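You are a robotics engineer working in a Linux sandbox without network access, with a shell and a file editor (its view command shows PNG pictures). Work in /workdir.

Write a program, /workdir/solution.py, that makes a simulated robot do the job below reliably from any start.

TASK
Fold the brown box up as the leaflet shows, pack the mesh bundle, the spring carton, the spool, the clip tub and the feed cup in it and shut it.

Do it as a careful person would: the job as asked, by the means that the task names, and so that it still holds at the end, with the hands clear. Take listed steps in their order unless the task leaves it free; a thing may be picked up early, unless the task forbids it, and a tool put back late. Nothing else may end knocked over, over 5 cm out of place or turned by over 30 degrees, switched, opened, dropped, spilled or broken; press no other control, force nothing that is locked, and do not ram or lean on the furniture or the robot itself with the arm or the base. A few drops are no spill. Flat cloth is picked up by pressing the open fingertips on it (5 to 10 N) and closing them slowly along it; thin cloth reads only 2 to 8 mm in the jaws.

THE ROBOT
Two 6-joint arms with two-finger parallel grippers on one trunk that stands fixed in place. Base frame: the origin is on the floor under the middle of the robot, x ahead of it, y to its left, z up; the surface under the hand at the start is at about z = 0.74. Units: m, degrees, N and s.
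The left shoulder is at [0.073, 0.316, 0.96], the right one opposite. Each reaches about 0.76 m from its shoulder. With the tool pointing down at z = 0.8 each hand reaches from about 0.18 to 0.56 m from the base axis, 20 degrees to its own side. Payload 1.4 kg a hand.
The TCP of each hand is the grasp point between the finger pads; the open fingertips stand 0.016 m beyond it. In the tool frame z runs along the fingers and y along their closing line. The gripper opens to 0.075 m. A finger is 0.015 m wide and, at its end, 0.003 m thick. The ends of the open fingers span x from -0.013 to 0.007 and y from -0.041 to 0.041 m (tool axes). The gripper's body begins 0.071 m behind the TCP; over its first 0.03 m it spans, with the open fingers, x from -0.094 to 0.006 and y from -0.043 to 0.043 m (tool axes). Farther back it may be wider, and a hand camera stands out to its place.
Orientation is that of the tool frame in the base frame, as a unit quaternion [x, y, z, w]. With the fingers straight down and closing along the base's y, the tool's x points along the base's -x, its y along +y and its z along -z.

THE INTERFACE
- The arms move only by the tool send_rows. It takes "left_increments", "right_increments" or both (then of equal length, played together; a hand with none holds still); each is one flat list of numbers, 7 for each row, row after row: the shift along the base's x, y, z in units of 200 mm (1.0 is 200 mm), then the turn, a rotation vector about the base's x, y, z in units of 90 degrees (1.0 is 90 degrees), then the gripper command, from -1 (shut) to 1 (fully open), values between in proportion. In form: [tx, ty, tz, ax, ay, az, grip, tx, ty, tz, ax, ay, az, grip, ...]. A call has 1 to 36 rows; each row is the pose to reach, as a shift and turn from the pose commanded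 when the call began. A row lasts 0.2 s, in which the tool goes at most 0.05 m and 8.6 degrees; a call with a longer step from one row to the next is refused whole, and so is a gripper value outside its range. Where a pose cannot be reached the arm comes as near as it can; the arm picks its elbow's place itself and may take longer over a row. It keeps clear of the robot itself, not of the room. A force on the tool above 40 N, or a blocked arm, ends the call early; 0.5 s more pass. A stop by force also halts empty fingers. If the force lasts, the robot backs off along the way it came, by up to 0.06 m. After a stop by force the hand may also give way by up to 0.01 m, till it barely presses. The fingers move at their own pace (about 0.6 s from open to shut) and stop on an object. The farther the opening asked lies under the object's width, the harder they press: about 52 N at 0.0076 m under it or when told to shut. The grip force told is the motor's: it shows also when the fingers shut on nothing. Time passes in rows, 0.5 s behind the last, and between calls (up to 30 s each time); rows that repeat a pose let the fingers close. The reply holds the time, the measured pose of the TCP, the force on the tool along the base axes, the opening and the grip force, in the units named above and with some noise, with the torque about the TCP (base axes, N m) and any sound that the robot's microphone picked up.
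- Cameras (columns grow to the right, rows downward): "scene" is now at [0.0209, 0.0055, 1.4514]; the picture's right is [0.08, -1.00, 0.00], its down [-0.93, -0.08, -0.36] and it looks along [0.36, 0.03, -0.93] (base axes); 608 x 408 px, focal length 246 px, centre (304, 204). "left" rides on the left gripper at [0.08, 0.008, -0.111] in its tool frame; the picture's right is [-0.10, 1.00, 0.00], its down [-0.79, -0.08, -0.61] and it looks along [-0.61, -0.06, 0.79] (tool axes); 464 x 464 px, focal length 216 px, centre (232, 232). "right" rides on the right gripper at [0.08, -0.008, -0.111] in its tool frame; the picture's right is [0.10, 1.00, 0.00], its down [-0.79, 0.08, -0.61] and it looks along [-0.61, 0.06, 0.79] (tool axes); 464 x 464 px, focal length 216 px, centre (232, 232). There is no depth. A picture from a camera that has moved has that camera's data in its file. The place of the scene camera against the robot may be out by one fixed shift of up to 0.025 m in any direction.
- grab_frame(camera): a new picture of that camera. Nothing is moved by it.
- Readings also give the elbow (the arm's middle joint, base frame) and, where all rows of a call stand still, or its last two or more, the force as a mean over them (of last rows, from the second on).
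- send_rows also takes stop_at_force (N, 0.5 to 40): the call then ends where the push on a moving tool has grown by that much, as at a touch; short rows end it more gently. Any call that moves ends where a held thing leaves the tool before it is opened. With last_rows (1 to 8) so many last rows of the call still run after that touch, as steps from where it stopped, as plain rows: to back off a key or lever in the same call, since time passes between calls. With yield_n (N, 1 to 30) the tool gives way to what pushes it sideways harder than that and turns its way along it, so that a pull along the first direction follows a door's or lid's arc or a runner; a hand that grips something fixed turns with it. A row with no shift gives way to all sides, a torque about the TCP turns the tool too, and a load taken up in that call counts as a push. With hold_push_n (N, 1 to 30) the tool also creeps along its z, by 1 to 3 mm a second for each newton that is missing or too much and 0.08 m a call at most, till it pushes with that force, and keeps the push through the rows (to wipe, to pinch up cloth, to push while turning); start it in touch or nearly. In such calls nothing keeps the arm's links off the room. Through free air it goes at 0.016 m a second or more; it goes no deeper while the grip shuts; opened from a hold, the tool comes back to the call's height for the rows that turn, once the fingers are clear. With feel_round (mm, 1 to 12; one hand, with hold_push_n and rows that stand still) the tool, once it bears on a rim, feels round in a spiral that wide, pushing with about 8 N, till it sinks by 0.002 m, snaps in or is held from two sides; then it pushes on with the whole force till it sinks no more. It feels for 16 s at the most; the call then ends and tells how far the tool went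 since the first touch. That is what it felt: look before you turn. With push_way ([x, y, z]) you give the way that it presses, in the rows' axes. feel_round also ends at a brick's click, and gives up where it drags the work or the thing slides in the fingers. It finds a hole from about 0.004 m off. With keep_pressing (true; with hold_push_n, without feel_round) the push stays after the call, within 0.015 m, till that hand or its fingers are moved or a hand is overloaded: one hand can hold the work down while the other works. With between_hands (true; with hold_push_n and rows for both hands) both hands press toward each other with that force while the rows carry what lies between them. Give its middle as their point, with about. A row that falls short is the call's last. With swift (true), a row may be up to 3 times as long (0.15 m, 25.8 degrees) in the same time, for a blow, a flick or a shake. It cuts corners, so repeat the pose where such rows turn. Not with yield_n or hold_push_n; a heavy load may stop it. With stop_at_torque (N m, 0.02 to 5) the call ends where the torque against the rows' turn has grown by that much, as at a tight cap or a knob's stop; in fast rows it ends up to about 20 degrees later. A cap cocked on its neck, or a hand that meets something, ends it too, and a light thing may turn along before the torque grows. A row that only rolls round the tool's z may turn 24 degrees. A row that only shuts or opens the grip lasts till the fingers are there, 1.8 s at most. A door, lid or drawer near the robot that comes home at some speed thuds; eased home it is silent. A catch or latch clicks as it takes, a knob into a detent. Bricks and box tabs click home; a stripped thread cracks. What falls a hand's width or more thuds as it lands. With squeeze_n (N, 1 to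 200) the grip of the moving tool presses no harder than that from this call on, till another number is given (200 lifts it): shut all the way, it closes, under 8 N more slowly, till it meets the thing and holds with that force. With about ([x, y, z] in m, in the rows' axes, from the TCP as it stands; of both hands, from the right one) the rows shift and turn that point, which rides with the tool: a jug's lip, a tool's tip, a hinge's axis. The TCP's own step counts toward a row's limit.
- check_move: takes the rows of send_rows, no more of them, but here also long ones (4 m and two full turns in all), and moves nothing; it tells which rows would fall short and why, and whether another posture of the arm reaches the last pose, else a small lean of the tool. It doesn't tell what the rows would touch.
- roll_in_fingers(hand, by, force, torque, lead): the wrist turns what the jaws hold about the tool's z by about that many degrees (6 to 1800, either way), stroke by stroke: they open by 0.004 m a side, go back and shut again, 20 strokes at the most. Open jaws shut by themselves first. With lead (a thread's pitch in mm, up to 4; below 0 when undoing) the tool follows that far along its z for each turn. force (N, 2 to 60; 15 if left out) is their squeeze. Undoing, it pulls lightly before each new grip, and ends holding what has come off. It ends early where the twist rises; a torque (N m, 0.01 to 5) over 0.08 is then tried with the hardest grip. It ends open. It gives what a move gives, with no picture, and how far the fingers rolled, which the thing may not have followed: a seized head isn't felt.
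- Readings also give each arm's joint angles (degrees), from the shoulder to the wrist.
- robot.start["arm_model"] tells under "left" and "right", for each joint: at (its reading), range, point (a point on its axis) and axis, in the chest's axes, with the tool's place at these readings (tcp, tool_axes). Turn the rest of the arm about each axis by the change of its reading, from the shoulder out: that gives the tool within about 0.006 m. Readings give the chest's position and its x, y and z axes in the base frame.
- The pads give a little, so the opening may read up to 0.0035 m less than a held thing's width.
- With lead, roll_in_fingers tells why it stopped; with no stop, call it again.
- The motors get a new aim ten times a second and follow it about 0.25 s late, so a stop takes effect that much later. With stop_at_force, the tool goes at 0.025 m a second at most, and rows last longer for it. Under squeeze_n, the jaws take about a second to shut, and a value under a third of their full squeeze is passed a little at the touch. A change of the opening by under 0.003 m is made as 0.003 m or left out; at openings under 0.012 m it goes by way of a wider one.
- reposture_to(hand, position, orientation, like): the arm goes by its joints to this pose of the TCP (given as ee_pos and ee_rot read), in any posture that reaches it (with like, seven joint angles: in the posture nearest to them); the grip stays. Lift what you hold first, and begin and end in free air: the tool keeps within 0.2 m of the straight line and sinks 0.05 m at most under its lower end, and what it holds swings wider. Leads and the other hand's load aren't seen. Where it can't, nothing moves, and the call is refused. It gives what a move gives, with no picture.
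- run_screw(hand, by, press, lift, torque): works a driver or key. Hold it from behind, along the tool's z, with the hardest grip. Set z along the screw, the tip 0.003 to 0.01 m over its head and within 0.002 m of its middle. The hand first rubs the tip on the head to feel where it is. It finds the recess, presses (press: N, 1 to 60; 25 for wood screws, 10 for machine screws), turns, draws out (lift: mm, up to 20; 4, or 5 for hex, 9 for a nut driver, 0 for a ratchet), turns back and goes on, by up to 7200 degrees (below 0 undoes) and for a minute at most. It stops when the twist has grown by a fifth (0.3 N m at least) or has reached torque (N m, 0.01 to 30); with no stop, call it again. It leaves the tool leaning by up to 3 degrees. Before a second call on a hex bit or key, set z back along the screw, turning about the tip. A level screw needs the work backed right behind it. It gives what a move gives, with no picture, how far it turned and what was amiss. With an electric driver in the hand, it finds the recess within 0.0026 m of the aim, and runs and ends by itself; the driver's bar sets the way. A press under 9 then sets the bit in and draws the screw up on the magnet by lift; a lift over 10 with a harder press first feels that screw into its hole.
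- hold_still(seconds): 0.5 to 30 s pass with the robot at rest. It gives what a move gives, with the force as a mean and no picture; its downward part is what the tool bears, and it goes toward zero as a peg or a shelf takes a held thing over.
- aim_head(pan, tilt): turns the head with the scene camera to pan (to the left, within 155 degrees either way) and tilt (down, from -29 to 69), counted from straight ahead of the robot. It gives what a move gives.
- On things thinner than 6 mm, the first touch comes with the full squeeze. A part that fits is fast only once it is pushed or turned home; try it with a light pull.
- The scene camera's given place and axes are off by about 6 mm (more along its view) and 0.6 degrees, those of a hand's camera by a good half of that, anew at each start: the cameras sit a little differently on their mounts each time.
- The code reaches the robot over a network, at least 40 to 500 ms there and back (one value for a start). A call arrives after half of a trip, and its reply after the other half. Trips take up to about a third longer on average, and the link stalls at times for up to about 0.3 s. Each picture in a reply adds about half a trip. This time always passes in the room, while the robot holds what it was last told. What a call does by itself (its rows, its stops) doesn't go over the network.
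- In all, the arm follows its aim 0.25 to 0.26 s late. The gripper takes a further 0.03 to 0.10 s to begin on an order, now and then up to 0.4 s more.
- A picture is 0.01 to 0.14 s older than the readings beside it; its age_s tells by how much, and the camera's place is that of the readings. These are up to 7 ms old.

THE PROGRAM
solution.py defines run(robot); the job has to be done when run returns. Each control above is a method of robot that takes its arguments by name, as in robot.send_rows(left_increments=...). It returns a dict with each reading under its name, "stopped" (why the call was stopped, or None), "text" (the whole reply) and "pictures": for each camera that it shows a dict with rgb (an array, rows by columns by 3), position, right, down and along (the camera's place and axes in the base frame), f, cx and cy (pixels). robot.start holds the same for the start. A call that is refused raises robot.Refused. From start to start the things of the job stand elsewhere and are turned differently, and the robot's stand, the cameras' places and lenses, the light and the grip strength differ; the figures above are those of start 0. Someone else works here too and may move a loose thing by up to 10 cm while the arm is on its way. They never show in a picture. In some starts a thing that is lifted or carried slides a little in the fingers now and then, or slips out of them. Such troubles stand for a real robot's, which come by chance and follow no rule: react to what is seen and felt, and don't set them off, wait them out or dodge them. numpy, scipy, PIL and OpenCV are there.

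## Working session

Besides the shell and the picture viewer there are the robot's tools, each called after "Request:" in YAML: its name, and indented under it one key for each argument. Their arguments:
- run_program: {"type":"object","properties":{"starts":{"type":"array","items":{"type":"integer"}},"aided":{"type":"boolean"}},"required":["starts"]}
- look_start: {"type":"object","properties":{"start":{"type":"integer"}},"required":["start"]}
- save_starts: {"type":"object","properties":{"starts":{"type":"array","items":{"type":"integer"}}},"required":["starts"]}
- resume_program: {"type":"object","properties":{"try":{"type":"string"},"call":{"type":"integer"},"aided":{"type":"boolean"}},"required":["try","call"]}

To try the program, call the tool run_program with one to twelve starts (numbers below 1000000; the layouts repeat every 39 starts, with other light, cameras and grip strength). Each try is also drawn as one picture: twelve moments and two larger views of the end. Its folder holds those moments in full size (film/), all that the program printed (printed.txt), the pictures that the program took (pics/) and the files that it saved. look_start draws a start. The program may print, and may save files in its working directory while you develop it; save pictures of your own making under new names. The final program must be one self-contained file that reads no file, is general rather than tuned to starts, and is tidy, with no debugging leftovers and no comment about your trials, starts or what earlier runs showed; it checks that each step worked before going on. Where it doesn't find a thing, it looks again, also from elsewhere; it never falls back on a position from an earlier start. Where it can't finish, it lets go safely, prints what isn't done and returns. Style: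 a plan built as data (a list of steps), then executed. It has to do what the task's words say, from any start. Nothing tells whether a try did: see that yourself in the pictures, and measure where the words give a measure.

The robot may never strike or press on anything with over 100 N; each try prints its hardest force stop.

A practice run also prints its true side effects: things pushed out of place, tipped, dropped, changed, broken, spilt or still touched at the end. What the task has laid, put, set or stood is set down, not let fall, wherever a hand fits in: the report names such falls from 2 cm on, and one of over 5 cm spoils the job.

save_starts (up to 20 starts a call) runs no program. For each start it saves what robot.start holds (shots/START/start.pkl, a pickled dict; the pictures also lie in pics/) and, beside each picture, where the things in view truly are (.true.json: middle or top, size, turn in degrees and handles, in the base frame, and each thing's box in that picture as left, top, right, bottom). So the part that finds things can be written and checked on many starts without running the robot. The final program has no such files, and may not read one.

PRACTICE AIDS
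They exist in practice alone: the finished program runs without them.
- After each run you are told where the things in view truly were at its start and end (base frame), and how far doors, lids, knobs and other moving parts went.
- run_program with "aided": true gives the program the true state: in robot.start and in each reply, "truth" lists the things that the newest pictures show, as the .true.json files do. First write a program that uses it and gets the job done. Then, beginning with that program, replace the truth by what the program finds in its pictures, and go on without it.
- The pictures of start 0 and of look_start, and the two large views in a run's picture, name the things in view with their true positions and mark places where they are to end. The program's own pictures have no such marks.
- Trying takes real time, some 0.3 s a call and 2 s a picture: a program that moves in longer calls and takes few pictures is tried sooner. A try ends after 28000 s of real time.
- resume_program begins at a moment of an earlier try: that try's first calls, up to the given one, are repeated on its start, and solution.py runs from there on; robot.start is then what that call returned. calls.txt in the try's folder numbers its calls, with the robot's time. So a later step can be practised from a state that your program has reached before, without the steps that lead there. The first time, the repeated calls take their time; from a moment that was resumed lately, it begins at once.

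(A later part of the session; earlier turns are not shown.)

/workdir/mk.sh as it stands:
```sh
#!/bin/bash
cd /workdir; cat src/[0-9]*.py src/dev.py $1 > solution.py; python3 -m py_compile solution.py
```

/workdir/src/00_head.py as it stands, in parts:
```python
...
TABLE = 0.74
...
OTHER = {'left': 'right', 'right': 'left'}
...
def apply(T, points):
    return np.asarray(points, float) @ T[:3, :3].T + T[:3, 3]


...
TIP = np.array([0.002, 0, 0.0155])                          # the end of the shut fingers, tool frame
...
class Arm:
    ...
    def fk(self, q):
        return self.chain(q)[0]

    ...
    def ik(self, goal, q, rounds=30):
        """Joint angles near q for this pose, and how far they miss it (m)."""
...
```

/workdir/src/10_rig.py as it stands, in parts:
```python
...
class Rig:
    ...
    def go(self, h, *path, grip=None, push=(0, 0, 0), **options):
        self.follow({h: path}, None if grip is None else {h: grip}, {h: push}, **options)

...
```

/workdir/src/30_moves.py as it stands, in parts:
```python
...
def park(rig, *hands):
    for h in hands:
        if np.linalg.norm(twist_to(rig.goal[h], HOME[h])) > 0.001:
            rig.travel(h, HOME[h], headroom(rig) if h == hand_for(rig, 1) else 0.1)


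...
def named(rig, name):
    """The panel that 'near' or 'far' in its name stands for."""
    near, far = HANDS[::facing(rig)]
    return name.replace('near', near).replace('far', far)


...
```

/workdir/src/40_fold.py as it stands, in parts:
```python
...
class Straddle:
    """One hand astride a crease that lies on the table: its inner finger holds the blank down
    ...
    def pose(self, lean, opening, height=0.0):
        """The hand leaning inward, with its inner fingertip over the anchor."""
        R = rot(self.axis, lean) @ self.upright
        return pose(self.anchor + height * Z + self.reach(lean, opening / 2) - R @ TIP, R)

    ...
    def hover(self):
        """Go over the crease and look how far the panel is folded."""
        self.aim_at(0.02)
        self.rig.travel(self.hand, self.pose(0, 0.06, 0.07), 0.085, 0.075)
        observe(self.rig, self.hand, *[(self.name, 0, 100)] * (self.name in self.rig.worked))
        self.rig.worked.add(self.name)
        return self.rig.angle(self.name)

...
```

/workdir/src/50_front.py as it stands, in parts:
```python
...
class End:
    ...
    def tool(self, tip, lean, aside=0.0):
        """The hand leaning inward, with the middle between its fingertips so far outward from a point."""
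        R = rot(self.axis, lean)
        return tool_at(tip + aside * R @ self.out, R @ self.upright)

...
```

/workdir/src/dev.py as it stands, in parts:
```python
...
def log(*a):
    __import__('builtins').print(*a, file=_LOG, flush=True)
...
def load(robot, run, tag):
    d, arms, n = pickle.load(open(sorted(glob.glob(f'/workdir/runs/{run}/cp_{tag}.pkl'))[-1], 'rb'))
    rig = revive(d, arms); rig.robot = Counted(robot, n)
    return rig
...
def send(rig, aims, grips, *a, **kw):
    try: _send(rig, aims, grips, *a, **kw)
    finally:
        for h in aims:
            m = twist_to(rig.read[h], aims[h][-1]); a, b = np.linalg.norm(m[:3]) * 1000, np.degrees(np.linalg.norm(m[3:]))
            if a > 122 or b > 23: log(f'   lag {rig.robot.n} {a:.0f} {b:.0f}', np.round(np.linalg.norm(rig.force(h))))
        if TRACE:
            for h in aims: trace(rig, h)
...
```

```bash
cd /workdir; cat > e.py <<'E'
def run(robot):
    rig = load(robot, '124_start14', 11)
    g = Straddle(rig, named(rig, 'far side')); h = g.hand; arm = rig.arm[h]
    park(rig, OTHER[h]); g.hover()
    def show(tag): 
        aim = arm.ik(rig.aim[h], rig.q[h])[0]
        log(tag, 'q1 %.2f q2 %.2f' % tuple(rig.q[h][1:3]), 'ahead', np.round(aim - rig.q[h], 2).tolist(), 'z %.1f' % ((apply(rig.tool(h), TIP)[2] - TABLE) * 1000))
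    rig.go(h, g.pose(0, 0.06, 0.04)); show('go')
    for _ in range(3): rig.send({h: [rig.aim[h]]}, {h: [rig.grip[h]]}); show('wait')
    for rows in (1, 5):
        for d in (1, 1, -1, -1, -2, 2):
            a = arm.ik(rig.aim[h], rig.q[h])[0]
            rig.send({h: [arm.fk(a + np.array([0, d * k / rows, 0, 0, 0, 0])) for k in range(1, rows + 1)] + [arm.fk(a + np.array([0, d, 0, 0, 0, 0]))]}, {h: [rig.grip[h]] * (rows + 1)}); show(f'rows {rows} d {d}')
            rig.send({h: [rig.aim[h]] * 3}, {h: [rig.grip[h]] * 3}); show('      wait')
E
./mk.sh e.py
```

```text
(no output)
```

Request:
resume_program:
  try: "124_start14"
  call: 190
  aided: true

```text
start 14: the program ran to its end; ended at 435 s after 30 calls; force stops 0; side effects: none; picture: runs/128_start14/film.png
truly, at the start (base frame, m): brown box middle [0.508, 0.057, 0.741], turned -169.0 degrees; mesh bundle middle [0.644, 0.272, 0.75], turned -153.0 degrees; brown box inside top [0.508, 0.056, 0.743], turned -169.0 degrees; spring carton middle [0.545, -0.431, 0.753], turned -179.0 degrees; spool middle [0.781, 0.284, 0.752], turned -92.0 degrees; clip tub middle [0.519, 0.432, 0.754], turned 72.0 degrees; feed cup middle [0.347, -0.256, 0.755], turned -164.0 degrees; brown box right front ear middle [0.376, 0.144, 0.741], turned to -0.0 degrees (shut 90.0, open 0.0); brown box right back ear middle [0.418, -0.07, 0.741], turned to 0.0 degrees (shut 90.0, open 0.0); brown box inner wall middle [0.477, 0.212, 0.741], turned to 0.0 degrees (shut 90.0, open 0.0); brown box right lid wing middle [0.448, -0.173, 0.741], turned to 0.0 degrees (shut 90.0, open 0.0); brown box wall top middle [0.482, 0.188, 0.741], turned to -0.0 degrees (shut 90.0, open 0.0); brown box front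 wall middle [0.487, 0.164, 0.741], turned to -0.0 degrees (shut 90.0, open 0.0); brown box right side middle [0.397, 0.035, 0.741], turned to 0.0 degrees (shut 90.0, open 0.0); brown box back wall middle [0.529, -0.049, 0.741], turned to -0.0 degrees (shut 90.0, open 0.0); brown box lid middle [0.549, -0.15, 0.741], turned to 0.0 degrees (shut 90.0, open 0.0)
truly, at the end (base frame, m): brown box middle [0.41, 0.109, 0.742], turned -179.0 degrees; brown box inside top [0.41, 0.108, 0.743], turned -179.0 degrees; spring carton middle [0.408, -0.375, 0.753], turned -179.0 degrees; spool middle [0.435, 0.475, 0.752], turned -88.0 degrees; feed cup middle [0.493, -0.367, 0.755], turned -164.0 degrees; brown box left side middle [0.523, 0.111, 0.742], turned to 0.3 degrees (shut 90.0, open 0.0); brown box left back ear middle [0.524, 0.004, 0.742], turned to 0.3 degrees (shut 90.0, open 0.0); brown box left front ear middle [0.521, 0.222, 0.742], turned to 0.0 degrees (shut 90.0, open 0.0); brown box back wall middle [0.411, 0.001, 0.742], turned to 0.1 degrees (shut 90.0, open 0.0); brown box front wall middle [0.408, 0.218, 0.742], turned to -0.3 degrees (shut 90.0, open 0.0); brown box wall top middle [0.407, 0.242, 0.742], turned to -1.1 degrees (shut 90.0, open 0.0); brown box inner wall middle [0.407, 0.265, 0.749], turned to 23.1 degrees (shut 90.0, open 0.0); brown box left lid wing middle [0.517, -0.103, 0.742], turned to 0.4 degrees (shut 90.0, open 0.0); brown box right side middle [0.296, 0.107, 0.742], turned to 0.2 degrees (shut 90.0, open 0.0); brown box lid middle [0.413, -0.102, 0.741], turned to 0.0 degrees (shut 90.0, open 0.0); brown box right back ear middle [0.299, 0.0, 0.742], turned to 0.3 degrees (shut 90.0, open 0.0)
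truly, parts that move: brown box right front ear turns from 90 (shut) to 0 (open) degrees: -0 at the start, -0 to -0 on the way, 0 at the end; brown box right back ear turns from 90 (shut) to 0 (open) degrees: 0 at the start, 0 to 0.3 on the way, 0.3 at the end; brown box inner wall turns from 90 (shut) to 0 (open) degrees: 0 at the start, 0 to 55.1 on the way, 23.1 at the end; brown box right lid wing turns from 90 (shut) to 0 (open) degrees: 0 at the start, 0 to 0.4 on the way, 0.4 at the end; brown box wall top turns from 90 (shut) to 0 (open) degrees: -0 at the start, -1.2 to 2.6 on the way, -1.1 at the end; brown box front wall turns from 90 (shut) to 0 (open) degrees: -0 at the start, -0.5 to -0 on the way, -0.3 at the end; brown box right side turns from 90 (shut) to 0 (open) degrees: 0 at the start, 0 to 0.3 on the way, 0.2 at the end; brown box back wall turns from 90 (shut) to 0 (open) degrees: -0 at the start, -0 to 0.1 on the way, 0.1 at the end
```

```bash
cd /workdir; cut -c1-120 runs/128_start14/log.txt
```

```text
  192 l  98 0.87 (417 108 181) e[7 -1 -0.5]
go q1 64.16 q2 47.58 ahead [0.08, 1.1, -0.33, 0.28, -0.34, -0.17] z 41.5
wait q1 64.12 q2 47.68 ahead [0.09, 1.14, -0.42, 0.34, -0.34, -0.17] z 41.1
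wait q1 64.13 q2 47.69 ahead [0.09, 1.14, -0.43, 0.36, -0.34, -0.17] z 41.0
wait q1 64.10 q2 47.77 ahead [0.08, 1.16, -0.5, 0.4, -0.34, -0.17] z 40.7
rows 1 d 1 q1 65.33 q2 47.80 ahead [-0.01, 0.92, -0.51, 0.3, -0.35, -0.03] z 30.9
      wait q1 65.30 q2 47.88 ahead [-0.01, 0.95, -0.59, 0.35, -0.35, -0.04] z 30.6
rows 1 d 1 q1 66.94 q2 46.57 ahead [0.01, 0.31, 0.71, -0.45, -0.27, -0.13] z 22.4
      wait q1 66.94 q2 46.57 ahead [0.01, 0.31, 0.71, -0.45, -0.27, -0.13] z 22.4
rows 1 d -1 q1 66.82 q2 46.80 ahead [0.07, -0.56, 0.48, -0.23, -0.23, -0.07] z 22.0
      wait q1 66.85 q2 46.72 ahead [0.07, -0.59, 0.55, -0.28, -0.23, -0.07] z 22.0
rows 1 d -1 q1 66.74 q2 46.69 ahead [-0.01, -1.46, 0.54, -0.23, -0.3, -0.16] z 22.7
      wait q1 66.77 q2 46.62 ahead [-0.0, -1.51, 0.65, -0.3, -0.3, -0.15] z 23.0
rows 1 d -2 q1 65.26 q2 46.28 ahead [0.05, -1.99, 0.98, -0.85, -0.19, -0.08] z 36.8
      wait q1 65.32 q2 46.10 ahead [0.05, -2.06, 1.16, -0.96, -0.19, -0.08] z 37.5
rows 1 d 2 q1 65.14 q2 46.73 ahead [0.02, 0.13, 0.53, -0.22, -0.33, -0.13] z 36.1
      wait q1 65.13 q2 46.77 ahead [0.03, 0.13, 0.49, -0.19, -0.33, -0.12] z 36.0
rows 5 d 1 q1 65.72 q2 47.52 ahead [-0.03, 0.54, -0.25, 0.1, -0.11, -0.12] z 28.8
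      wait q1 65.66 q2 47.63 ahead [-0.04, 0.6, -0.36, 0.18, -0.21, -0.13] z 28.3
rows 5 d 1 q1 66.66 q2 47.45 ahead [0.06, 0.59, -0.17, 0.23, -0.13, -0.16] z 21.0
      wait q1 66.81 q2 47.23 ahead [-0.04, 0.45, 0.04, 0.06, -0.16, -0.17] z 20.7
rows 5 d -1 q1 66.95 q2 46.57 ahead [-0.01, -0.69, 0.69, -0.2, -0.19, -0.16] z 22.2
      wait q1 67.01 q2 46.45 ahead [0.02, -0.74, 0.81, -0.29, -0.09, -0.12] z 22.2
rows 5 d -1 q1 66.83 q2 46.61 ahead [0.0, -1.56, 0.65, -0.28, -0.19, -0.14] z 22.6
      wait q1 66.77 q2 46.65 ahead [0.04, -1.48, 0.57, -0.2, -0.05, -0.11] z 22.9
rows 5 d -2 q1 65.01 q2 46.49 ahead [-0.04, -1.72, 0.72, -0.63, -0.11, -0.1] z 37.9
      wait q1 65.05 q2 46.39 ahead [-0.05, -1.76, 0.83, -0.69, -0.11, -0.1] z 38.3
rows 5 d 2 q1 64.80 q2 47.00 ahead [0.01, 0.49, 0.22, 0.17, -0.17, -0.16] z 37.7
      wait q1 65.00 q2 46.60 ahead [0.03, 0.29, 0.6, -0.15, -0.1, -0.21] z 38.1
```

```bash
cd /workdir; wc -l src/*.py; cat mk.sh; cat src/00_head.py src/05_box.py src/10_rig.py
```

```text
   213 src/00_head.py
    66 src/05_box.py
   270 src/10_rig.py
   253 src/20_see.py
   102 src/25_things.py
   209 src/30_moves.py
   235 src/35_handle.py
   168 src/40_fold.py
    36 src/45_ears.py
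   195 src/50_front.py
   133 src/60_lid.py
    60 src/70_plan.py
   105 src/dev.py
  2045 total
#!/bin/bash
cd /workdir; cat src/[0-9]*.py src/dev.py $1 > solution.py; python3 -m py_compile solution.py
"""Fold the mailer box, pack five things in it and shut it."""
import contextlib
import re

import cv2
import numpy as np
from scipy.spatial.transform import Rotation

TABLE = 0.74
HALF_TABLE = 0.6        # from the table's middle to the wall at either end
MM = 0.001
X, Y, Z = np.eye(3)
HANDS = ('left', 'right')
SIDE = {'left': 1, 'right': -1}
OTHER = {'left': 'right', 'right': 'left'}


class Failed(Exception):
    """An attempt at a step went wrong."""


# ---------------------------------------------------------------- geometry

def unit(v):
    v = np.asarray(v, float)
    return v / np.linalg.norm(v)


def turn(vec):
    return cv2.Rodrigues(np.asarray(vec, float))[0]


def rot(axis, degrees):
    return turn(unit(axis) * np.radians(degrees))


def rotvec(R):
    return Rotation.from_matrix(R).as_rotvec()


def pose(p=(0, 0, 0), R=np.eye(3)):
    T = np.eye(4)
    T[:3, :3], T[:3, 3] = R, p
    return T


def inv(T):
    return pose(-T[:3, :3].T @ T[:3, 3], T[:3, :3].T)


def apply(T, points):
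    return np.asarray(points, float) @ T[:3, :3].T + T[:3, 3]


def axes(z, x):
    """The rotation with this z axis and its x axis as near to x as can be."""
    z = unit(z)
    x = unit(np.asarray(x, float) - z * (z @ x))
    return np.column_stack([x, np.cross(z, x), z])


def about(point, axis, degrees):
    R = rot(axis, degrees)
    return pose(np.asarray(point) - R @ point, R)


def nudged(T, twist):
    """T shifted by twist[:3] and turned about its own origin by twist[3:]."""
    return pose(T[:3, 3] + twist[:3], turn(twist[3:]) @ T[:3, :3])


def shifted(T, shift):
    return pose(T[:3, 3] + shift, T[:3, :3])


def twist_to(A, B):
    return np.r_[B[:3, 3] - A[:3, 3], rotvec(B[:3, :3] @ A[:3, :3].T)]


def cross(a, b):
    return np.stack([a[..., 1] * b[..., 2] - a[..., 2] * b[..., 1],
                     a[..., 2] * b[..., 0] - a[..., 0] * b[..., 2],
                     a[..., 0] * b[..., 1] - a[..., 1] * b[..., 0]], -1)


def polar(degrees):
    return np.array([np.cos(np.radians(degrees)), np.sin(np.radians(degrees))])


def bearing(v):
    return np.degrees(np.arctan2(v[1], v[0]))


def slopes(function, at):
    here = function(at)
    return np.array([(function(at + 1e-5 * e) - here) / 1e-5 for e in np.eye(len(at))]).T


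DOWN = axes(-Z, -X)


# ---------------------------------------------------------------- the arms

JOINTS = [0, 1, 3, 4, 5, 6]
FRICTION = np.array([0.24, 0.65, 0.55, 0.38, 0.42, 0.35])   # degrees that a joint trails its aim
PLAY = np.array([0.18, 0.05, 0.04, 0.05, 0.07, 0.04])       # degrees of backlash, each way
STIFFNESS = np.array([80, 80, 80, 10, 10, 10])              # N m a radian
TIP = np.array([0.002, 0, 0.0155])                          # the end of the shut fingers, tool frame
SAG = np.array([0.0, 0.07, 0.05, 0.55, 0.35, 0.0])          # degrees for each N m of weight
HAND_BALLS = MM * np.array([                                # the hand as balls: x, y, z, radius
    (0, 30, 0, 16), (0, -30, 0, 16), (-14, 36, -28, 24), (-14, -36, -28, 24), (-35, 38, -58, 30), (-35, -38, -58, 30),
    (-72, 25, -78, 34), (-72, -25, -78, 34), (-18, 25, -84, 34), (-18, -25, -84, 34), (-44, 0, -125, 40),
    (-44, 0, -166, 42), (25, 0, -135, 22), (82, 0, -118, 34)])


class Arm:
    """Kinematics of one arm; angles in degrees."""

    def __init__(self, start, hand):
        model = start['arm_model'][hand]
        chest = pose(start['chest position'], np.array(start['chest axes']).T)
        self.side, self.zero = SIDE[hand], np.array(model['at'])[JOINTS]
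        self.low, self.high = np.array(model['range'])[JOINTS].T
        self.low[2] = 15        # the elbow never goes through the straight
        self.points = apply(chest, np.array(model['point'])[JOINTS])
        self.axes = np.array([chest[:3, :3] @ unit(model['axis'][j]) for j in JOINTS])
        tool = Rotation.from_matrix(np.array(model['tool_axes']).T).as_matrix()
        self.tool = chest @ pose(model['tcp'], tool)

    def chain(self, q):
        """The tool's pose, and a point on and the direction of each joint's axis."""
        R, t = np.eye(3), np.zeros(3)
        points, dirs = np.empty((6, 3)), np.empty((6, 3))
        for j, angle in enumerate(np.radians(q - self.zero)):
            points[j], dirs[j] = R @ self.points[j] + t, R @ self.axes[j]
            Q = turn(dirs[j] * angle)
            R, t = Q @ R, Q @ (t - points[j]) + points[j]
        return pose(t, R) @ self.tool, points, dirs

    def fk(self, q):
        return self.chain(q)[0]

    def jacobian(self, q, point=(0, 0, 0)):
        T, points, dirs = self.chain(q)
        return np.vstack([cross(dirs, apply(T, point) - points).T, dirs.T])

    def strain(self, q, wrench):
        """How far the aim must lie beyond q for the fingertips to put this force and torque on things."""
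        return np.degrees(self.jacobian(q, TIP).T @ wrench / STIFFNESS) if np.any(wrench) else 0

    def ik(self, goal, q, rounds=30):
        """Joint angles near q for this pose, and how far they miss it (m)."""
        weight = np.array([1, 1, 1, 0.15, 0.15, 0.15])
        for _ in range(rounds):
            T, points, dirs = self.chain(q)
            miss = weight * np.r_[goal[:3, 3] - T[:3, 3], cv2.Rodrigues(goal[:3, :3] @ T[:3, :3].T)[0].ravel()]
            if miss @ miss < 1e-9:
                break
            J = weight[:, None] * np.vstack([cross(dirs, T[:3, 3] - points).T, dirs.T])
            step = np.degrees(np.linalg.solve(J.T @ J + (2e-5 + 0.15 * np.linalg.norm(miss)) * np.eye(6), J.T @ miss))
            q = np.clip(q + step * min(1, 25 / (abs(step).max() + 1e-9)), self.low, self.high)
        return q, np.linalg.norm(miss)

    def posture(self, T):
        """Joint angles for a pose or an array of poses, and the degrees left to the nearest joint limit
        or to a straight elbow (below 0: out of reach)."""
        x, z = T[..., :3, 0], T[..., :3, 2]
        wrist = T[..., :3, 3] - 0.044 * x - 0.1662 * z - self.points[0]
        swing = np.arctan2(wrist[..., 1], wrist[..., 0])
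        ahead = np.stack([np.cos(swing), np.sin(swing), 0 * swing], -1)
        pitch = np.arctan2(-z[..., 2], (z * ahead).sum(-1))
        yaw = np.arcsin(np.clip(cross(ahead, z)[..., 2], -1, 1))
        under = -np.sin(pitch)[..., None] * ahead - np.cos(pitch)[..., None] * Z
        roll = np.arctan2((cross(under, x) * z).sum(-1), (under * x).sum(-1))
        out = np.hypot(wrist[..., 0], wrist[..., 1]) - 0.02 - 0.0741 * np.cos(pitch)
        up = wrist[..., 2] - 0.0409 + 0.0741 * np.sin(pitch)
        upper, fore, span = 0.264, 0.2523, np.hypot(out, up)
        bend = np.arccos(np.clip((span ** 2 - upper ** 2 - fore ** 2) / (2 * upper * fore), -1, 1))
        shoulder = np.arctan2(out, up) - np.arctan2(fore * np.sin(bend), upper + fore * np.cos(bend))
        elbow = bend + np.radians(13.8)
        q = np.degrees(np.stack([-self.side * swing, shoulder, elbow, pitch - shoulder - elbow + np.pi / 2,
                                 np.pi / 2 + self.side * yaw, -self.side * roll], -1))
        room = np.minimum(q - self.low, self.high - q).min(-1)
        return q, np.minimum(room, np.degrees(bend) - 15 - 1000 * np.maximum(0, span - upper - fore))

    def room(self, path):
        """The least room to the joint limits along a path."""
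        return self.posture(np.array(path))[1].min(-1)

    def balls(self, T):
        """The hand and the arm as balls (x, y, z, radius) for a pose or an array of poses."""
        q = np.radians(self.posture(T)[0])
        ahead = np.stack([np.cos(q[..., 0]), -self.side * np.sin(q[..., 0]), 0 * q[..., 0]], -1)
        shoulder = self.points[0] + 0.02 * ahead + 0.0409 * Z
        elbow = shoulder + 0.264 * (np.sin(q[..., 1:2]) * ahead + np.cos(q[..., 1:2]) * Z)
        pitch = q[..., 1:4].sum(-1, keepdims=True) - np.pi / 2
        hand = np.swapaxes(T[..., :3, :3] @ HAND_BALLS[:, :3].T + T[..., :3, 3:], -1, -2)
        knuckle = hand[..., 11, :] - 0.0741 * (np.cos(pitch) * ahead - np.sin(pitch) * Z)
        motor = hand[..., 11, :] + 0.065 * (np.sin(pitch) * ahead + np.cos(pitch) * Z)
        links = np.stack([motor] + [a + t * (b - a) for a, b in ((shoulder, elbow), (elbow, knuckle)) for t in np.linspace(0.2, 1, 5)], -2)
        radii = np.r_[HAND_BALLS[:, 3], 0.043, [0.05] * 4, 0.07, 0.06, [0.045] * 4]
        middles = np.concatenate([hand, links], -2)
        return np.concatenate([middles, np.broadcast_to(radii[:, None], middles.shape[:-1] + (1,))], -1)

    def sag(self, q):
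        """How far the joints give under the arm's weight."""
        T, points, dirs = self.chain(q)
        places = np.array([(points[1] + points[2]) / 2, (points[2] + points[3]) / 2, (points[3] + points[4]) / 2,
                           points[5], apply(T, [-0.028, 0, -0.1])])
        masses = np.array([1.2, 1.0, 0.45, 0.4, 0.78])
        borne = np.arange(1, 6)[None] >= np.arange(6)[:, None]
        levers = cross(places[None] - points[:, None], -9.81 * Z) * (borne * masses)[..., None]
        return SAG * (levers.sum(1) * dirs).sum(1)


# ---------------------------------------------------------------- the box

CARD = 0.003


class Panel:
    """A piece of the blank. Millimetres on the flat blank: x to its right, y toward the lid."""

    def __init__(self, parent, crease, out, corners):
        self.parent = parent
        self.crease, self.out = np.r_[np.multiply(crease, MM), CARD / 2], np.r_[out, 0.0]
        self.axis = np.cross(self.out, Z)
        self.corners = np.array(corners) * MM
        self.length = ((self.corners - self.crease[:2]) @ self.out[:2]).max()


def both_ways(half):
    return half + [(-x, y) for x, y in half[::-1]]


PANELS = {
    'base': Panel(None, (0, 0), (1, 0), both_ways([(91.5, -86.7), (91.5, 86.7)])),
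    'front wall': Panel('base', (0, -86.7), (0, -1), both_ways([(92, -129.6), (92, -86.7)])),
    'wall top': Panel('front wall', (0, -129.6), (0, -1), both_ways([(89, -136.2), (89, -129.6)])),
    'inner wall': Panel('wall top', (0, -136.2), (0, -1), both_ways([(86.2, -176.6), (89, -136.2)])),
    'back wall': Panel('base', (0, 86.7), (0, 1), both_ways([(92, 86.7), (92, 129.7)])),
    'lid': Panel('back wall', (0, 129.7), (0, 1), both_ways([(87, 129.7), (87, 286.3), (82, 292.7)])),
    'lid flap': Panel('lid', (0, 292.7), (0, 1), both_ways([(82, 292.7), (70.5, 327.4)]))}
for end, sign in (('right', 1), ('left', -1)):
    for name, parent, crease, out, corners in (
            ('side', 'base', (91.5, 0), (1, 0), [(91.5, -83.4), (134.7, -83.4), (134.7, 83.4), (91.5, 83.4)]),
            ('front ear', end + ' side', (114, -83.4), (0, -1),
             [(94.7, -138.2), (122.8, -138.2), (133, -118.1), (133, -83.4), (94.7, -83.4)]),
            ('back ear', end + ' side', (114, 83.4), (0, 1),
             [(94.7, 83.4), (133, 83.4), (133, 114.4), (122.8, 134.6), (94.7, 134.6)]),
            ('lid wing', 'lid', (87, 215), (1, 0),
             [(87, 136), (98, 139.9), (107.8, 150), (114.9, 160.9), (122, 175), (122, 272.7), (87, 286.3)])):
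        PANELS[end + ' ' + name] = Panel(parent, np.multiply(crease, (sign, 1)), np.multiply(out, (sign, 1)),
                                         [(sign * x, y) for x, y in corners[::sign]])
NAMES = list(PANELS)
HINGE = {name: 32 + k for k, name in enumerate(NAMES) if k}      # where the estimate keeps each fold's angle
FOLDS = slice(33, 32 + len(NAMES))
CARRIES = np.eye(len(NAMES), dtype=bool)                         # [a, b]: panel b turns with panel a
for k, name in enumerate(NAMES[1:], 1):
    CARRIES[:, k] |= CARRIES[:, NAMES.index(PANELS[name].parent)]


def panel_frames(folds):
    """For each panel, the motion that takes it from the flat blank to its place in the box's frame."""
    frames = [np.eye(4)]
    for name, fold in zip(NAMES[1:], folds):
        panel = PANELS[name]
        R = turn(panel.axis * fold)
        frames.append(frames[NAMES.index(panel.parent)] @ pose(panel.crease - R @ panel.crease, R))
    return np.array(frames)


def panel_corners(folds):
    return [apply(F, np.c_[panel.corners, np.full(len(panel.corners), CARD / 2)])
            for F, panel in zip(panel_frames(folds), PANELS.values())]


def flat_pose(place):
    return pose([place[0], place[1], TABLE], turn(place[2] * Z))


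# ---------------------------------------------------------------- calibration and motion

OFFSET = {'left': slice(0, 6), 'right': slice(12, 18)}      # joint offsets, radians
MOUNT = {'left': slice(6, 12), 'right': slice(18, 24), 'scene': slice(24, 30)}
BOX = slice(30, 33)                                         # x, y, yaw
SLACK = np.array([0.125, 0.38])                              # farther from its aim than this, an arm counts as blocked


def wrench(push):
    """Forces, filled up with zero torques where they have none."""
    push = np.asarray(push, float)
    return push if push.shape[-1] == 6 else np.concatenate([push, 0 * push], -1)


def plate_room(T):
    """How far the robot, by its own reckoning, finds the hand's body from its plate; for a pose or an array of poses."""
    body = T[..., :3, :] @ np.array([(x, y, z, 1) for x in (-0.094, 0.006) for y in (-0.06, 0.06) for z in (-0.071, -0.12)]).T
    return body[..., 0, :].min(-1) + np.maximum(0, body[..., 2, :].min(-1) - 0.9) - 0.171


class Rig:
    """The robot, with a running estimate of its own errors and of the box's place."""

    def __init__(self, robot):
        self.robot = robot
        self.arm = {h: Arm(robot.start, h) for h in HANDS}
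        self.state = np.zeros(33 + len(HINGE))
        arm = [0.012] * 3 + [0.035] * 3 + [0.003] * 3 + [0.006] * 3
        self.cov = np.diag(np.square(arm + arm + [0.015] * 3 + [0.012] * 3 + [1, 1, 1] + [0.001] * len(HINGE)))
        self.q, self.play, self.read = {}, {h: np.zeros(6) for h in HANDS}, {}
        self.edge, self.middle, self.leaflet = 0.2, 0.0, np.array([1.0, 0, 0, 0])
        self.white, self.places, self.clicks, self.caution = {}, {}, 0, 0.015
        self.worked, self.fixed = set(), set()
        self.take(robot.start)
        self.aim = dict(self.read)
        self.lead = {h: np.zeros(6) for h in HANDS}
        self.goal = {h: self.tool(h) for h in HANDS}
        self.grip = {h: 0.075 for h in HANDS}
        self.push = {h: np.zeros(6) for h in HANDS}
        self.adrift = set(HANDS)

    def take(self, reply):
        """Note the readings of a reply."""
        self.reply = {name: value for name, value in reply.items() if name not in ('pictures', 'truth')}
        self.clicks += sum(line.count('click') for line in reply.get('text', '').split('\n') if line.startswith('heard'))
        for h in HANDS:
            self.read[h] = pose(reply[h + '_ee_pos'], Rotation.from_quat(reply[h + '_ee_rot']).as_matrix())
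            q = self.arm[h].ik(self.read[h], np.array(reply[h + '_joint angles'])[JOINTS], 4)[0]
            self.play[h] = np.clip(self.play[h] - (q - self.q.get(h, q)), -PLAY, PLAY)
            self.q[h] = q
        return reply

    def error(self, h, q, state=None):
        """True joint angles minus read ones, backlash apart."""
        return np.degrees((self.state if state is None else state)[OFFSET[h]]) + self.arm[h].sag(q)

    def tool(self, h, state=None):
        """Where the tool truly is."""
        return self.arm[h].fk(self.q[h] + self.play[h] + self.error(h, self.q[h], state))

    def force(self, h):
        return np.array(self.reply[h + '_ft_force'])

    def width(self, h):
        return self.reply[h + '_grip_width']

    def box(self, state=None):
        return flat_pose((self.state if state is None else state)[BOX])

    def angle(self, name):
        return np.degrees(self.state[HINGE[name]])

    def expect(self, angles):
        for name, angle in angles.items():
            self.state[HINGE[name]] = np.radians(angle)

    def fix(self, angles):
        """Take these folds as known from now on."""
        self.expect(angles)
        self.fixed |= set(angles)
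        for index in map(HINGE.get, angles):
            self.cov[index] = self.cov[:, index] = 0
            self.cov[index, index] = 1e-4

    def doubt(self, part, spread):
        """Allow for a change in this part of the estimate."""
        index = np.arange(len(self.state))[part]
        self.cov[index, index] += np.square(spread)

    def camera(self, shot, state=None):
        """Where a picture was truly taken from."""
        state = self.state if state is None else state
        mount = nudged(np.eye(4), state[MOUNT[shot.name]])
        if shot.name == 'scene':
            return shot.given @ mount
        arm = self.arm[shot.name]
        true = arm.fk(shot.q + shot.play + self.error(shot.name, shot.q, state))
        return true @ inv(arm.fk(shot.q)) @ shot.given @ mount

    def look(self, name):
        return Shot(self, name, self.robot.grab_frame(camera=name)['pictures'][name])

    def send(self, aims, grips, loose=False, stops=0, **options):
        """Play lists of aims (poses as the robot reads them), 36 rows a call. A stop is a failure, unless it is
        only the other hand's or, with loose, the robot's finding that something has left the fingers."""
        aims, grips = {h: list(aims[h]) for h in aims}, {h: list(grips[h]) for h in aims}
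        while any(aims.values()):
            self.fill_in(aims, grips)
            rows = {h + '_increments': [float(v) for T, grip in zip(aims[h][:36], grips[h]) for v in np.r_[
                twist_to(self.aim[h], T) / np.repeat([0.2, np.pi / 2], 3), np.clip(grip / 0.0375 - 1, -1, 1)]] for h in aims}
            reply = self.take(self.robot.send_rows(**rows, **options))
            stopped = reply['stopped'] or next((words for words in ('out of reach', 'leant on something') if words in reply['text']), None)
            self.caution += 0.012 * ('leant on something' in reply['text'])
            row = re.search(r'row (\d+)', stopped or '')
            done = int(row.group(1)) if row else min(36, *map(len, aims.values()))
            for h in aims:
                self.aim[h], self.grip[h] = aims[h][done - 1], grips[h][done - 1]
                aims[h], grips[h] = aims[h][done:], grips[h][done:]
            if stopped:
                stops += 1
                harmless = loose and 'left the tool' in stopped or ' hand)' in stopped and not any(h + ' hand)' in stopped for h in aims)
                for h, back in self.after_stop(stopped, aims, harmless and stops < 8).items():
                    if h in aims:
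                        aims[h], grips[h] = back + aims[h], [self.grip[h] + 0.003 * (stops > 1)] * len(back) + grips[h]
                    else:
                        self.send({h: back}, {h: [self.grip[h]] * len(back)}, loose, stops)

    def after_stop(self, stopped, moving, carry_on):
        """A stop sets the aims to where the hands are. Tells the ways back to the former aims."""
        ways, self.adrift = {}, set(HANDS)
        for h in HANDS:
            if h in moving or h + ' hand)' in stopped or np.linalg.norm(self.force(h)) < 0.5 * np.linalg.norm(self.push[h][:3]):
                ways[h] = [nudged(self.read[h], k / 6 * twist_to(self.read[h], self.aim[h])) for k in range(1, 7)]
                self.aim[h] = self.read[h]
                if not carry_on:
                    self.goal[h], self.lead[h], self.push[h] = self.tool(h), np.zeros(6), np.zeros(6)
        if not carry_on:
            raise Failed(stopped)
        return ways

    def fill_in(self, aims, grips):
        """Put rows between aims that lie farther apart than a row can go."""
        k = 0
        while k < len(next(iter(aims.values()))):
            before = {h: aims[h][k - 1] if k else self.aim[h] for h in aims}
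            moves = {h: twist_to(before[h], aims[h][k]) for h in aims}
            if any(np.linalg.norm(m[:3]) > 0.047 or np.linalg.norm(m[3:]) > 0.138 for m in moves.values()):
                for h in aims:
                    aims[h].insert(k, nudged(before[h], moves[h] / 2))
                    grips[h].insert(k, grips[h][k])
            else:
                k += 1

    def allowed(self, h, q):
        """The aim for these joint angles, kept within what the robot accepts."""
        arm = self.arm[h]
        aim = arm.fk(np.clip(q, arm.low + 1, arm.high - 1))
        return shifted(aim, max(0, -plate_room(aim)) * X)

    def anchor_aim(self, h):
        """After a stop the robot's aim is not known exactly: set it anew. The hand must be in free air."""
        if h in self.adrift:
            try:
                self.take(self.robot.reposture_to(hand=h, position=list(self.aim[h][:3, 3]), like=self.reply[h + '_joint angles'],
                                                  orientation=list(Rotation.from_matrix(self.aim[h][:3, :3]).as_quat())))
                self.adrift.discard(h)
            except self.robot.Refused:
                pass

    def follow(self, paths, grips=None, pushes=None, step=0.03, rest=1, lead=True, **options):
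        """Take each hand through its list of true poses; the lists are played together."""
        paths = {h: [self.goal[h]] + list(path) for h, path in paths.items()}
        grips = {h: np.broadcast_to((grips or {}).get(h, self.grip[h]), len(paths[h]) - 1) for h in paths}
        pushes = {h: np.vstack([self.push[h], np.broadcast_to(wrench((pushes or {}).get(h, np.zeros(3))), (len(paths[h]) - 1, 6))])
                  for h in paths}
        aims, widths = {h: [] for h in paths}, {h: [] for h in paths}
        q = {h: self.arm[h].ik(self.goal[h], self.q[h])[0] for h in paths}
        for k in range(len(next(iter(grips.values())))):
            moves = {h: twist_to(path[k], path[k + 1]) for h, path in paths.items()}
            count = max(max(np.linalg.norm(m[:3]) / step, np.linalg.norm(m[3:]) / min(0.115, 8 * step),
                            np.linalg.norm((pushes[h][k + 1] - pushes[h][k]) * [1, 1, 1, 5, 5, 5]) / 3) for h, m in moves.items())
            for share in np.linspace(0, 1, max(1, int(np.ceil(count))) + 1)[1:]:
                for h in paths:
                    new = self.arm[h].ik(nudged(paths[h][k], share * moves[h]), q[h])[0]
                    if lead:
                        self.lead[h] = np.clip(self.lead[h] + 3 * (new - q[h]) * FRICTION, -FRICTION - PLAY, FRICTION + PLAY)
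                    q[h] = new
                    strain = self.arm[h].strain(new, pushes[h][k] + share * (pushes[h][k + 1] - pushes[h][k]))
                    if np.any(strain):
                        lag = twist_to(self.arm[h].fk(new), self.arm[h].fk(new + strain)).reshape(2, 3)
                        strain /= max(1, *np.linalg.norm(lag, axis=1) / SLACK)
                    aims[h].append(self.allowed(h, new - self.error(h, new) + self.lead[h] + strain))
                    widths[h].append(grips[h][k])
        for h in paths:
            aims[h] += aims[h][-1:] * rest
            widths[h] += widths[h][-1:] * rest
            self.goal[h], self.push[h] = paths[h][-1], pushes[h][-1]
        self.send(aims, widths, **options)

    def go(self, h, *path, grip=None, push=(0, 0, 0), **options):
        self.follow({h: path}, None if grip is None else {h: grip}, {h: push}, **options)

    def gap(self, h, path, other=None):
        """The least distance between this arm on a path and the other arm."""
        mine = self.arm[h].balls(np.array(path)).reshape(-1, 1, 4)
        its = self.arm[OTHER[h]].balls(self.goal[OTHER[h]] if other is None else other)
        return (np.linalg.norm(mine[..., :3] - its[:, :3], axis=-1) - mine[..., 3] - its[:, 3]).min()

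    def clearance(self, h, path):
        """The least distance of the hand on a path from the robot's plate and from the leaflet, and of the arm from the walls."""
        x, y, z, radius = np.moveaxis(self.arm[h].balls(np.array(path)), -1, 0)
        foot, skew, right, left = self.leaflet
        hand = np.arange(x.shape[-1]) <= len(HAND_BALLS)
        plate = np.hypot(np.maximum(0, x - 0.15), np.maximum(0, abs(z - 0.87) - 0.02))
        leaflet = np.linalg.norm(np.maximum(0, [0.87 * (foot + skew * y - x) + 0.5 * (z - TABLE), right - y, y - left]), axis=0)
        wall = HALF_TABLE - abs(y - self.middle) - self.caution
        return min((np.minimum(plate, leaflet) - radius)[..., hand].min(), (wall - radius).min(), plate_room(np.array(path)).min() - 0.008)

    def ease(self, h, path):
        """How much room a path leaves to joint limits and obstacles: 10 is ample, below 0 too little."""
        return min(10, self.arm[h].room(path), 500 * self.gap(h, path), 3 + 500 * self.clearance(h, path))

    def travel(self, h, T, height=0.1, grip=None, step=0.04):
        """Go up to this height over the table, across, round the other arm if need be, and down to T."""
        def raised(T):
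            return shifted(T, max(0, TABLE + height - T[2, 3]) * Z)

        def sweep(A, B):
            first, last = arm.posture(A)[0], arm.posture(B)[0]
            return [raised(arm.fk(q)) for q in np.linspace(first, last, 2 + int(abs(last - first).max() / 5.5))[1:-1]] + [B]

        arm, start, end, ways = self.arm[h], raised(self.goal[h]), raised(T), []
        if h in self.adrift:
            self.go(h, start, rest=0)
            self.anchor_aim(h)
        for aside in (0, 0.06, 0.12, 0.2):
            stops = [start] + [shifted(A, aside * unit([-0.4, SIDE[h], 0])) for A in (start, end) if aside] + [end]
            way = [start] + [P for A, B in zip(stops, stops[1:]) for P in sweep(A, B)]
            ways.append((min(0.02, self.gap(h, way), 0.015 + self.clearance(h, way)), -aside, way))
        self.go(h, *max(ways, key=lambda w: w[:2])[2], T, grip=grip, step=step, loose=True)

    def force_along(self, h, path, grips, points, most=14, gain=0.9):
        """Take a point of the tool along a path, pushing harder wherever it falls behind."""
        force = self.push[h][:3]
        for T, grip, point in zip(path, np.broadcast_to(grips, len(path)), np.broadcast_to(points, (len(path), 3))):
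            push = np.r_[force, np.cross(T[:3, :3] @ (point - TIP), force)]
            self.go(h, T, grip=grip, push=push, step=0.012, rest=0, loose=True)
            J = self.arm[h].jacobian(self.q[h], point)[:3]
            miss = apply(T, point) - apply(self.tool(h), point)
            force = force + gain * np.linalg.solve(J / STIFFNESS @ J.T, miss)
            force *= min(1, most / np.linalg.norm(force))

    def settle(self, h, within=0.001, rounds=3):
        """Work off what friction has left of the way to the goal."""
        arm = self.arm[h]
        for _ in range(rounds):
            miss = twist_to(self.tool(h), self.goal[h])
            if np.linalg.norm(miss[:3]) < within:
                break
            J = np.radians(arm.jacobian(self.q[h])) * np.array([1, 1, 1, 0.05, 0.05, 0.05])[:, None]
            need = np.linalg.solve(J.T @ J + 1e-7 * np.eye(6), J.T @ (miss * [1, 1, 1, 0.05, 0.05, 0.05]))
            aim = arm.ik(self.aim[h], self.q[h])[0]
            ahead = aim - self.q[h]
            slack = np.where(ahead * need < 0, -ahead + np.sign(need) * 0.6 * FRICTION, 0) * (abs(need) > 0.12)
            aim = aim + np.clip(need, -1.2, 1.2) + slack
            true = arm.ik(self.goal[h], self.q[h])[0]
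            self.lead[h] = aim - true + self.error(h, true)
            self.send({h: [self.allowed(h, aim)] * 2}, {h: [self.grip[h]] * 2})
```

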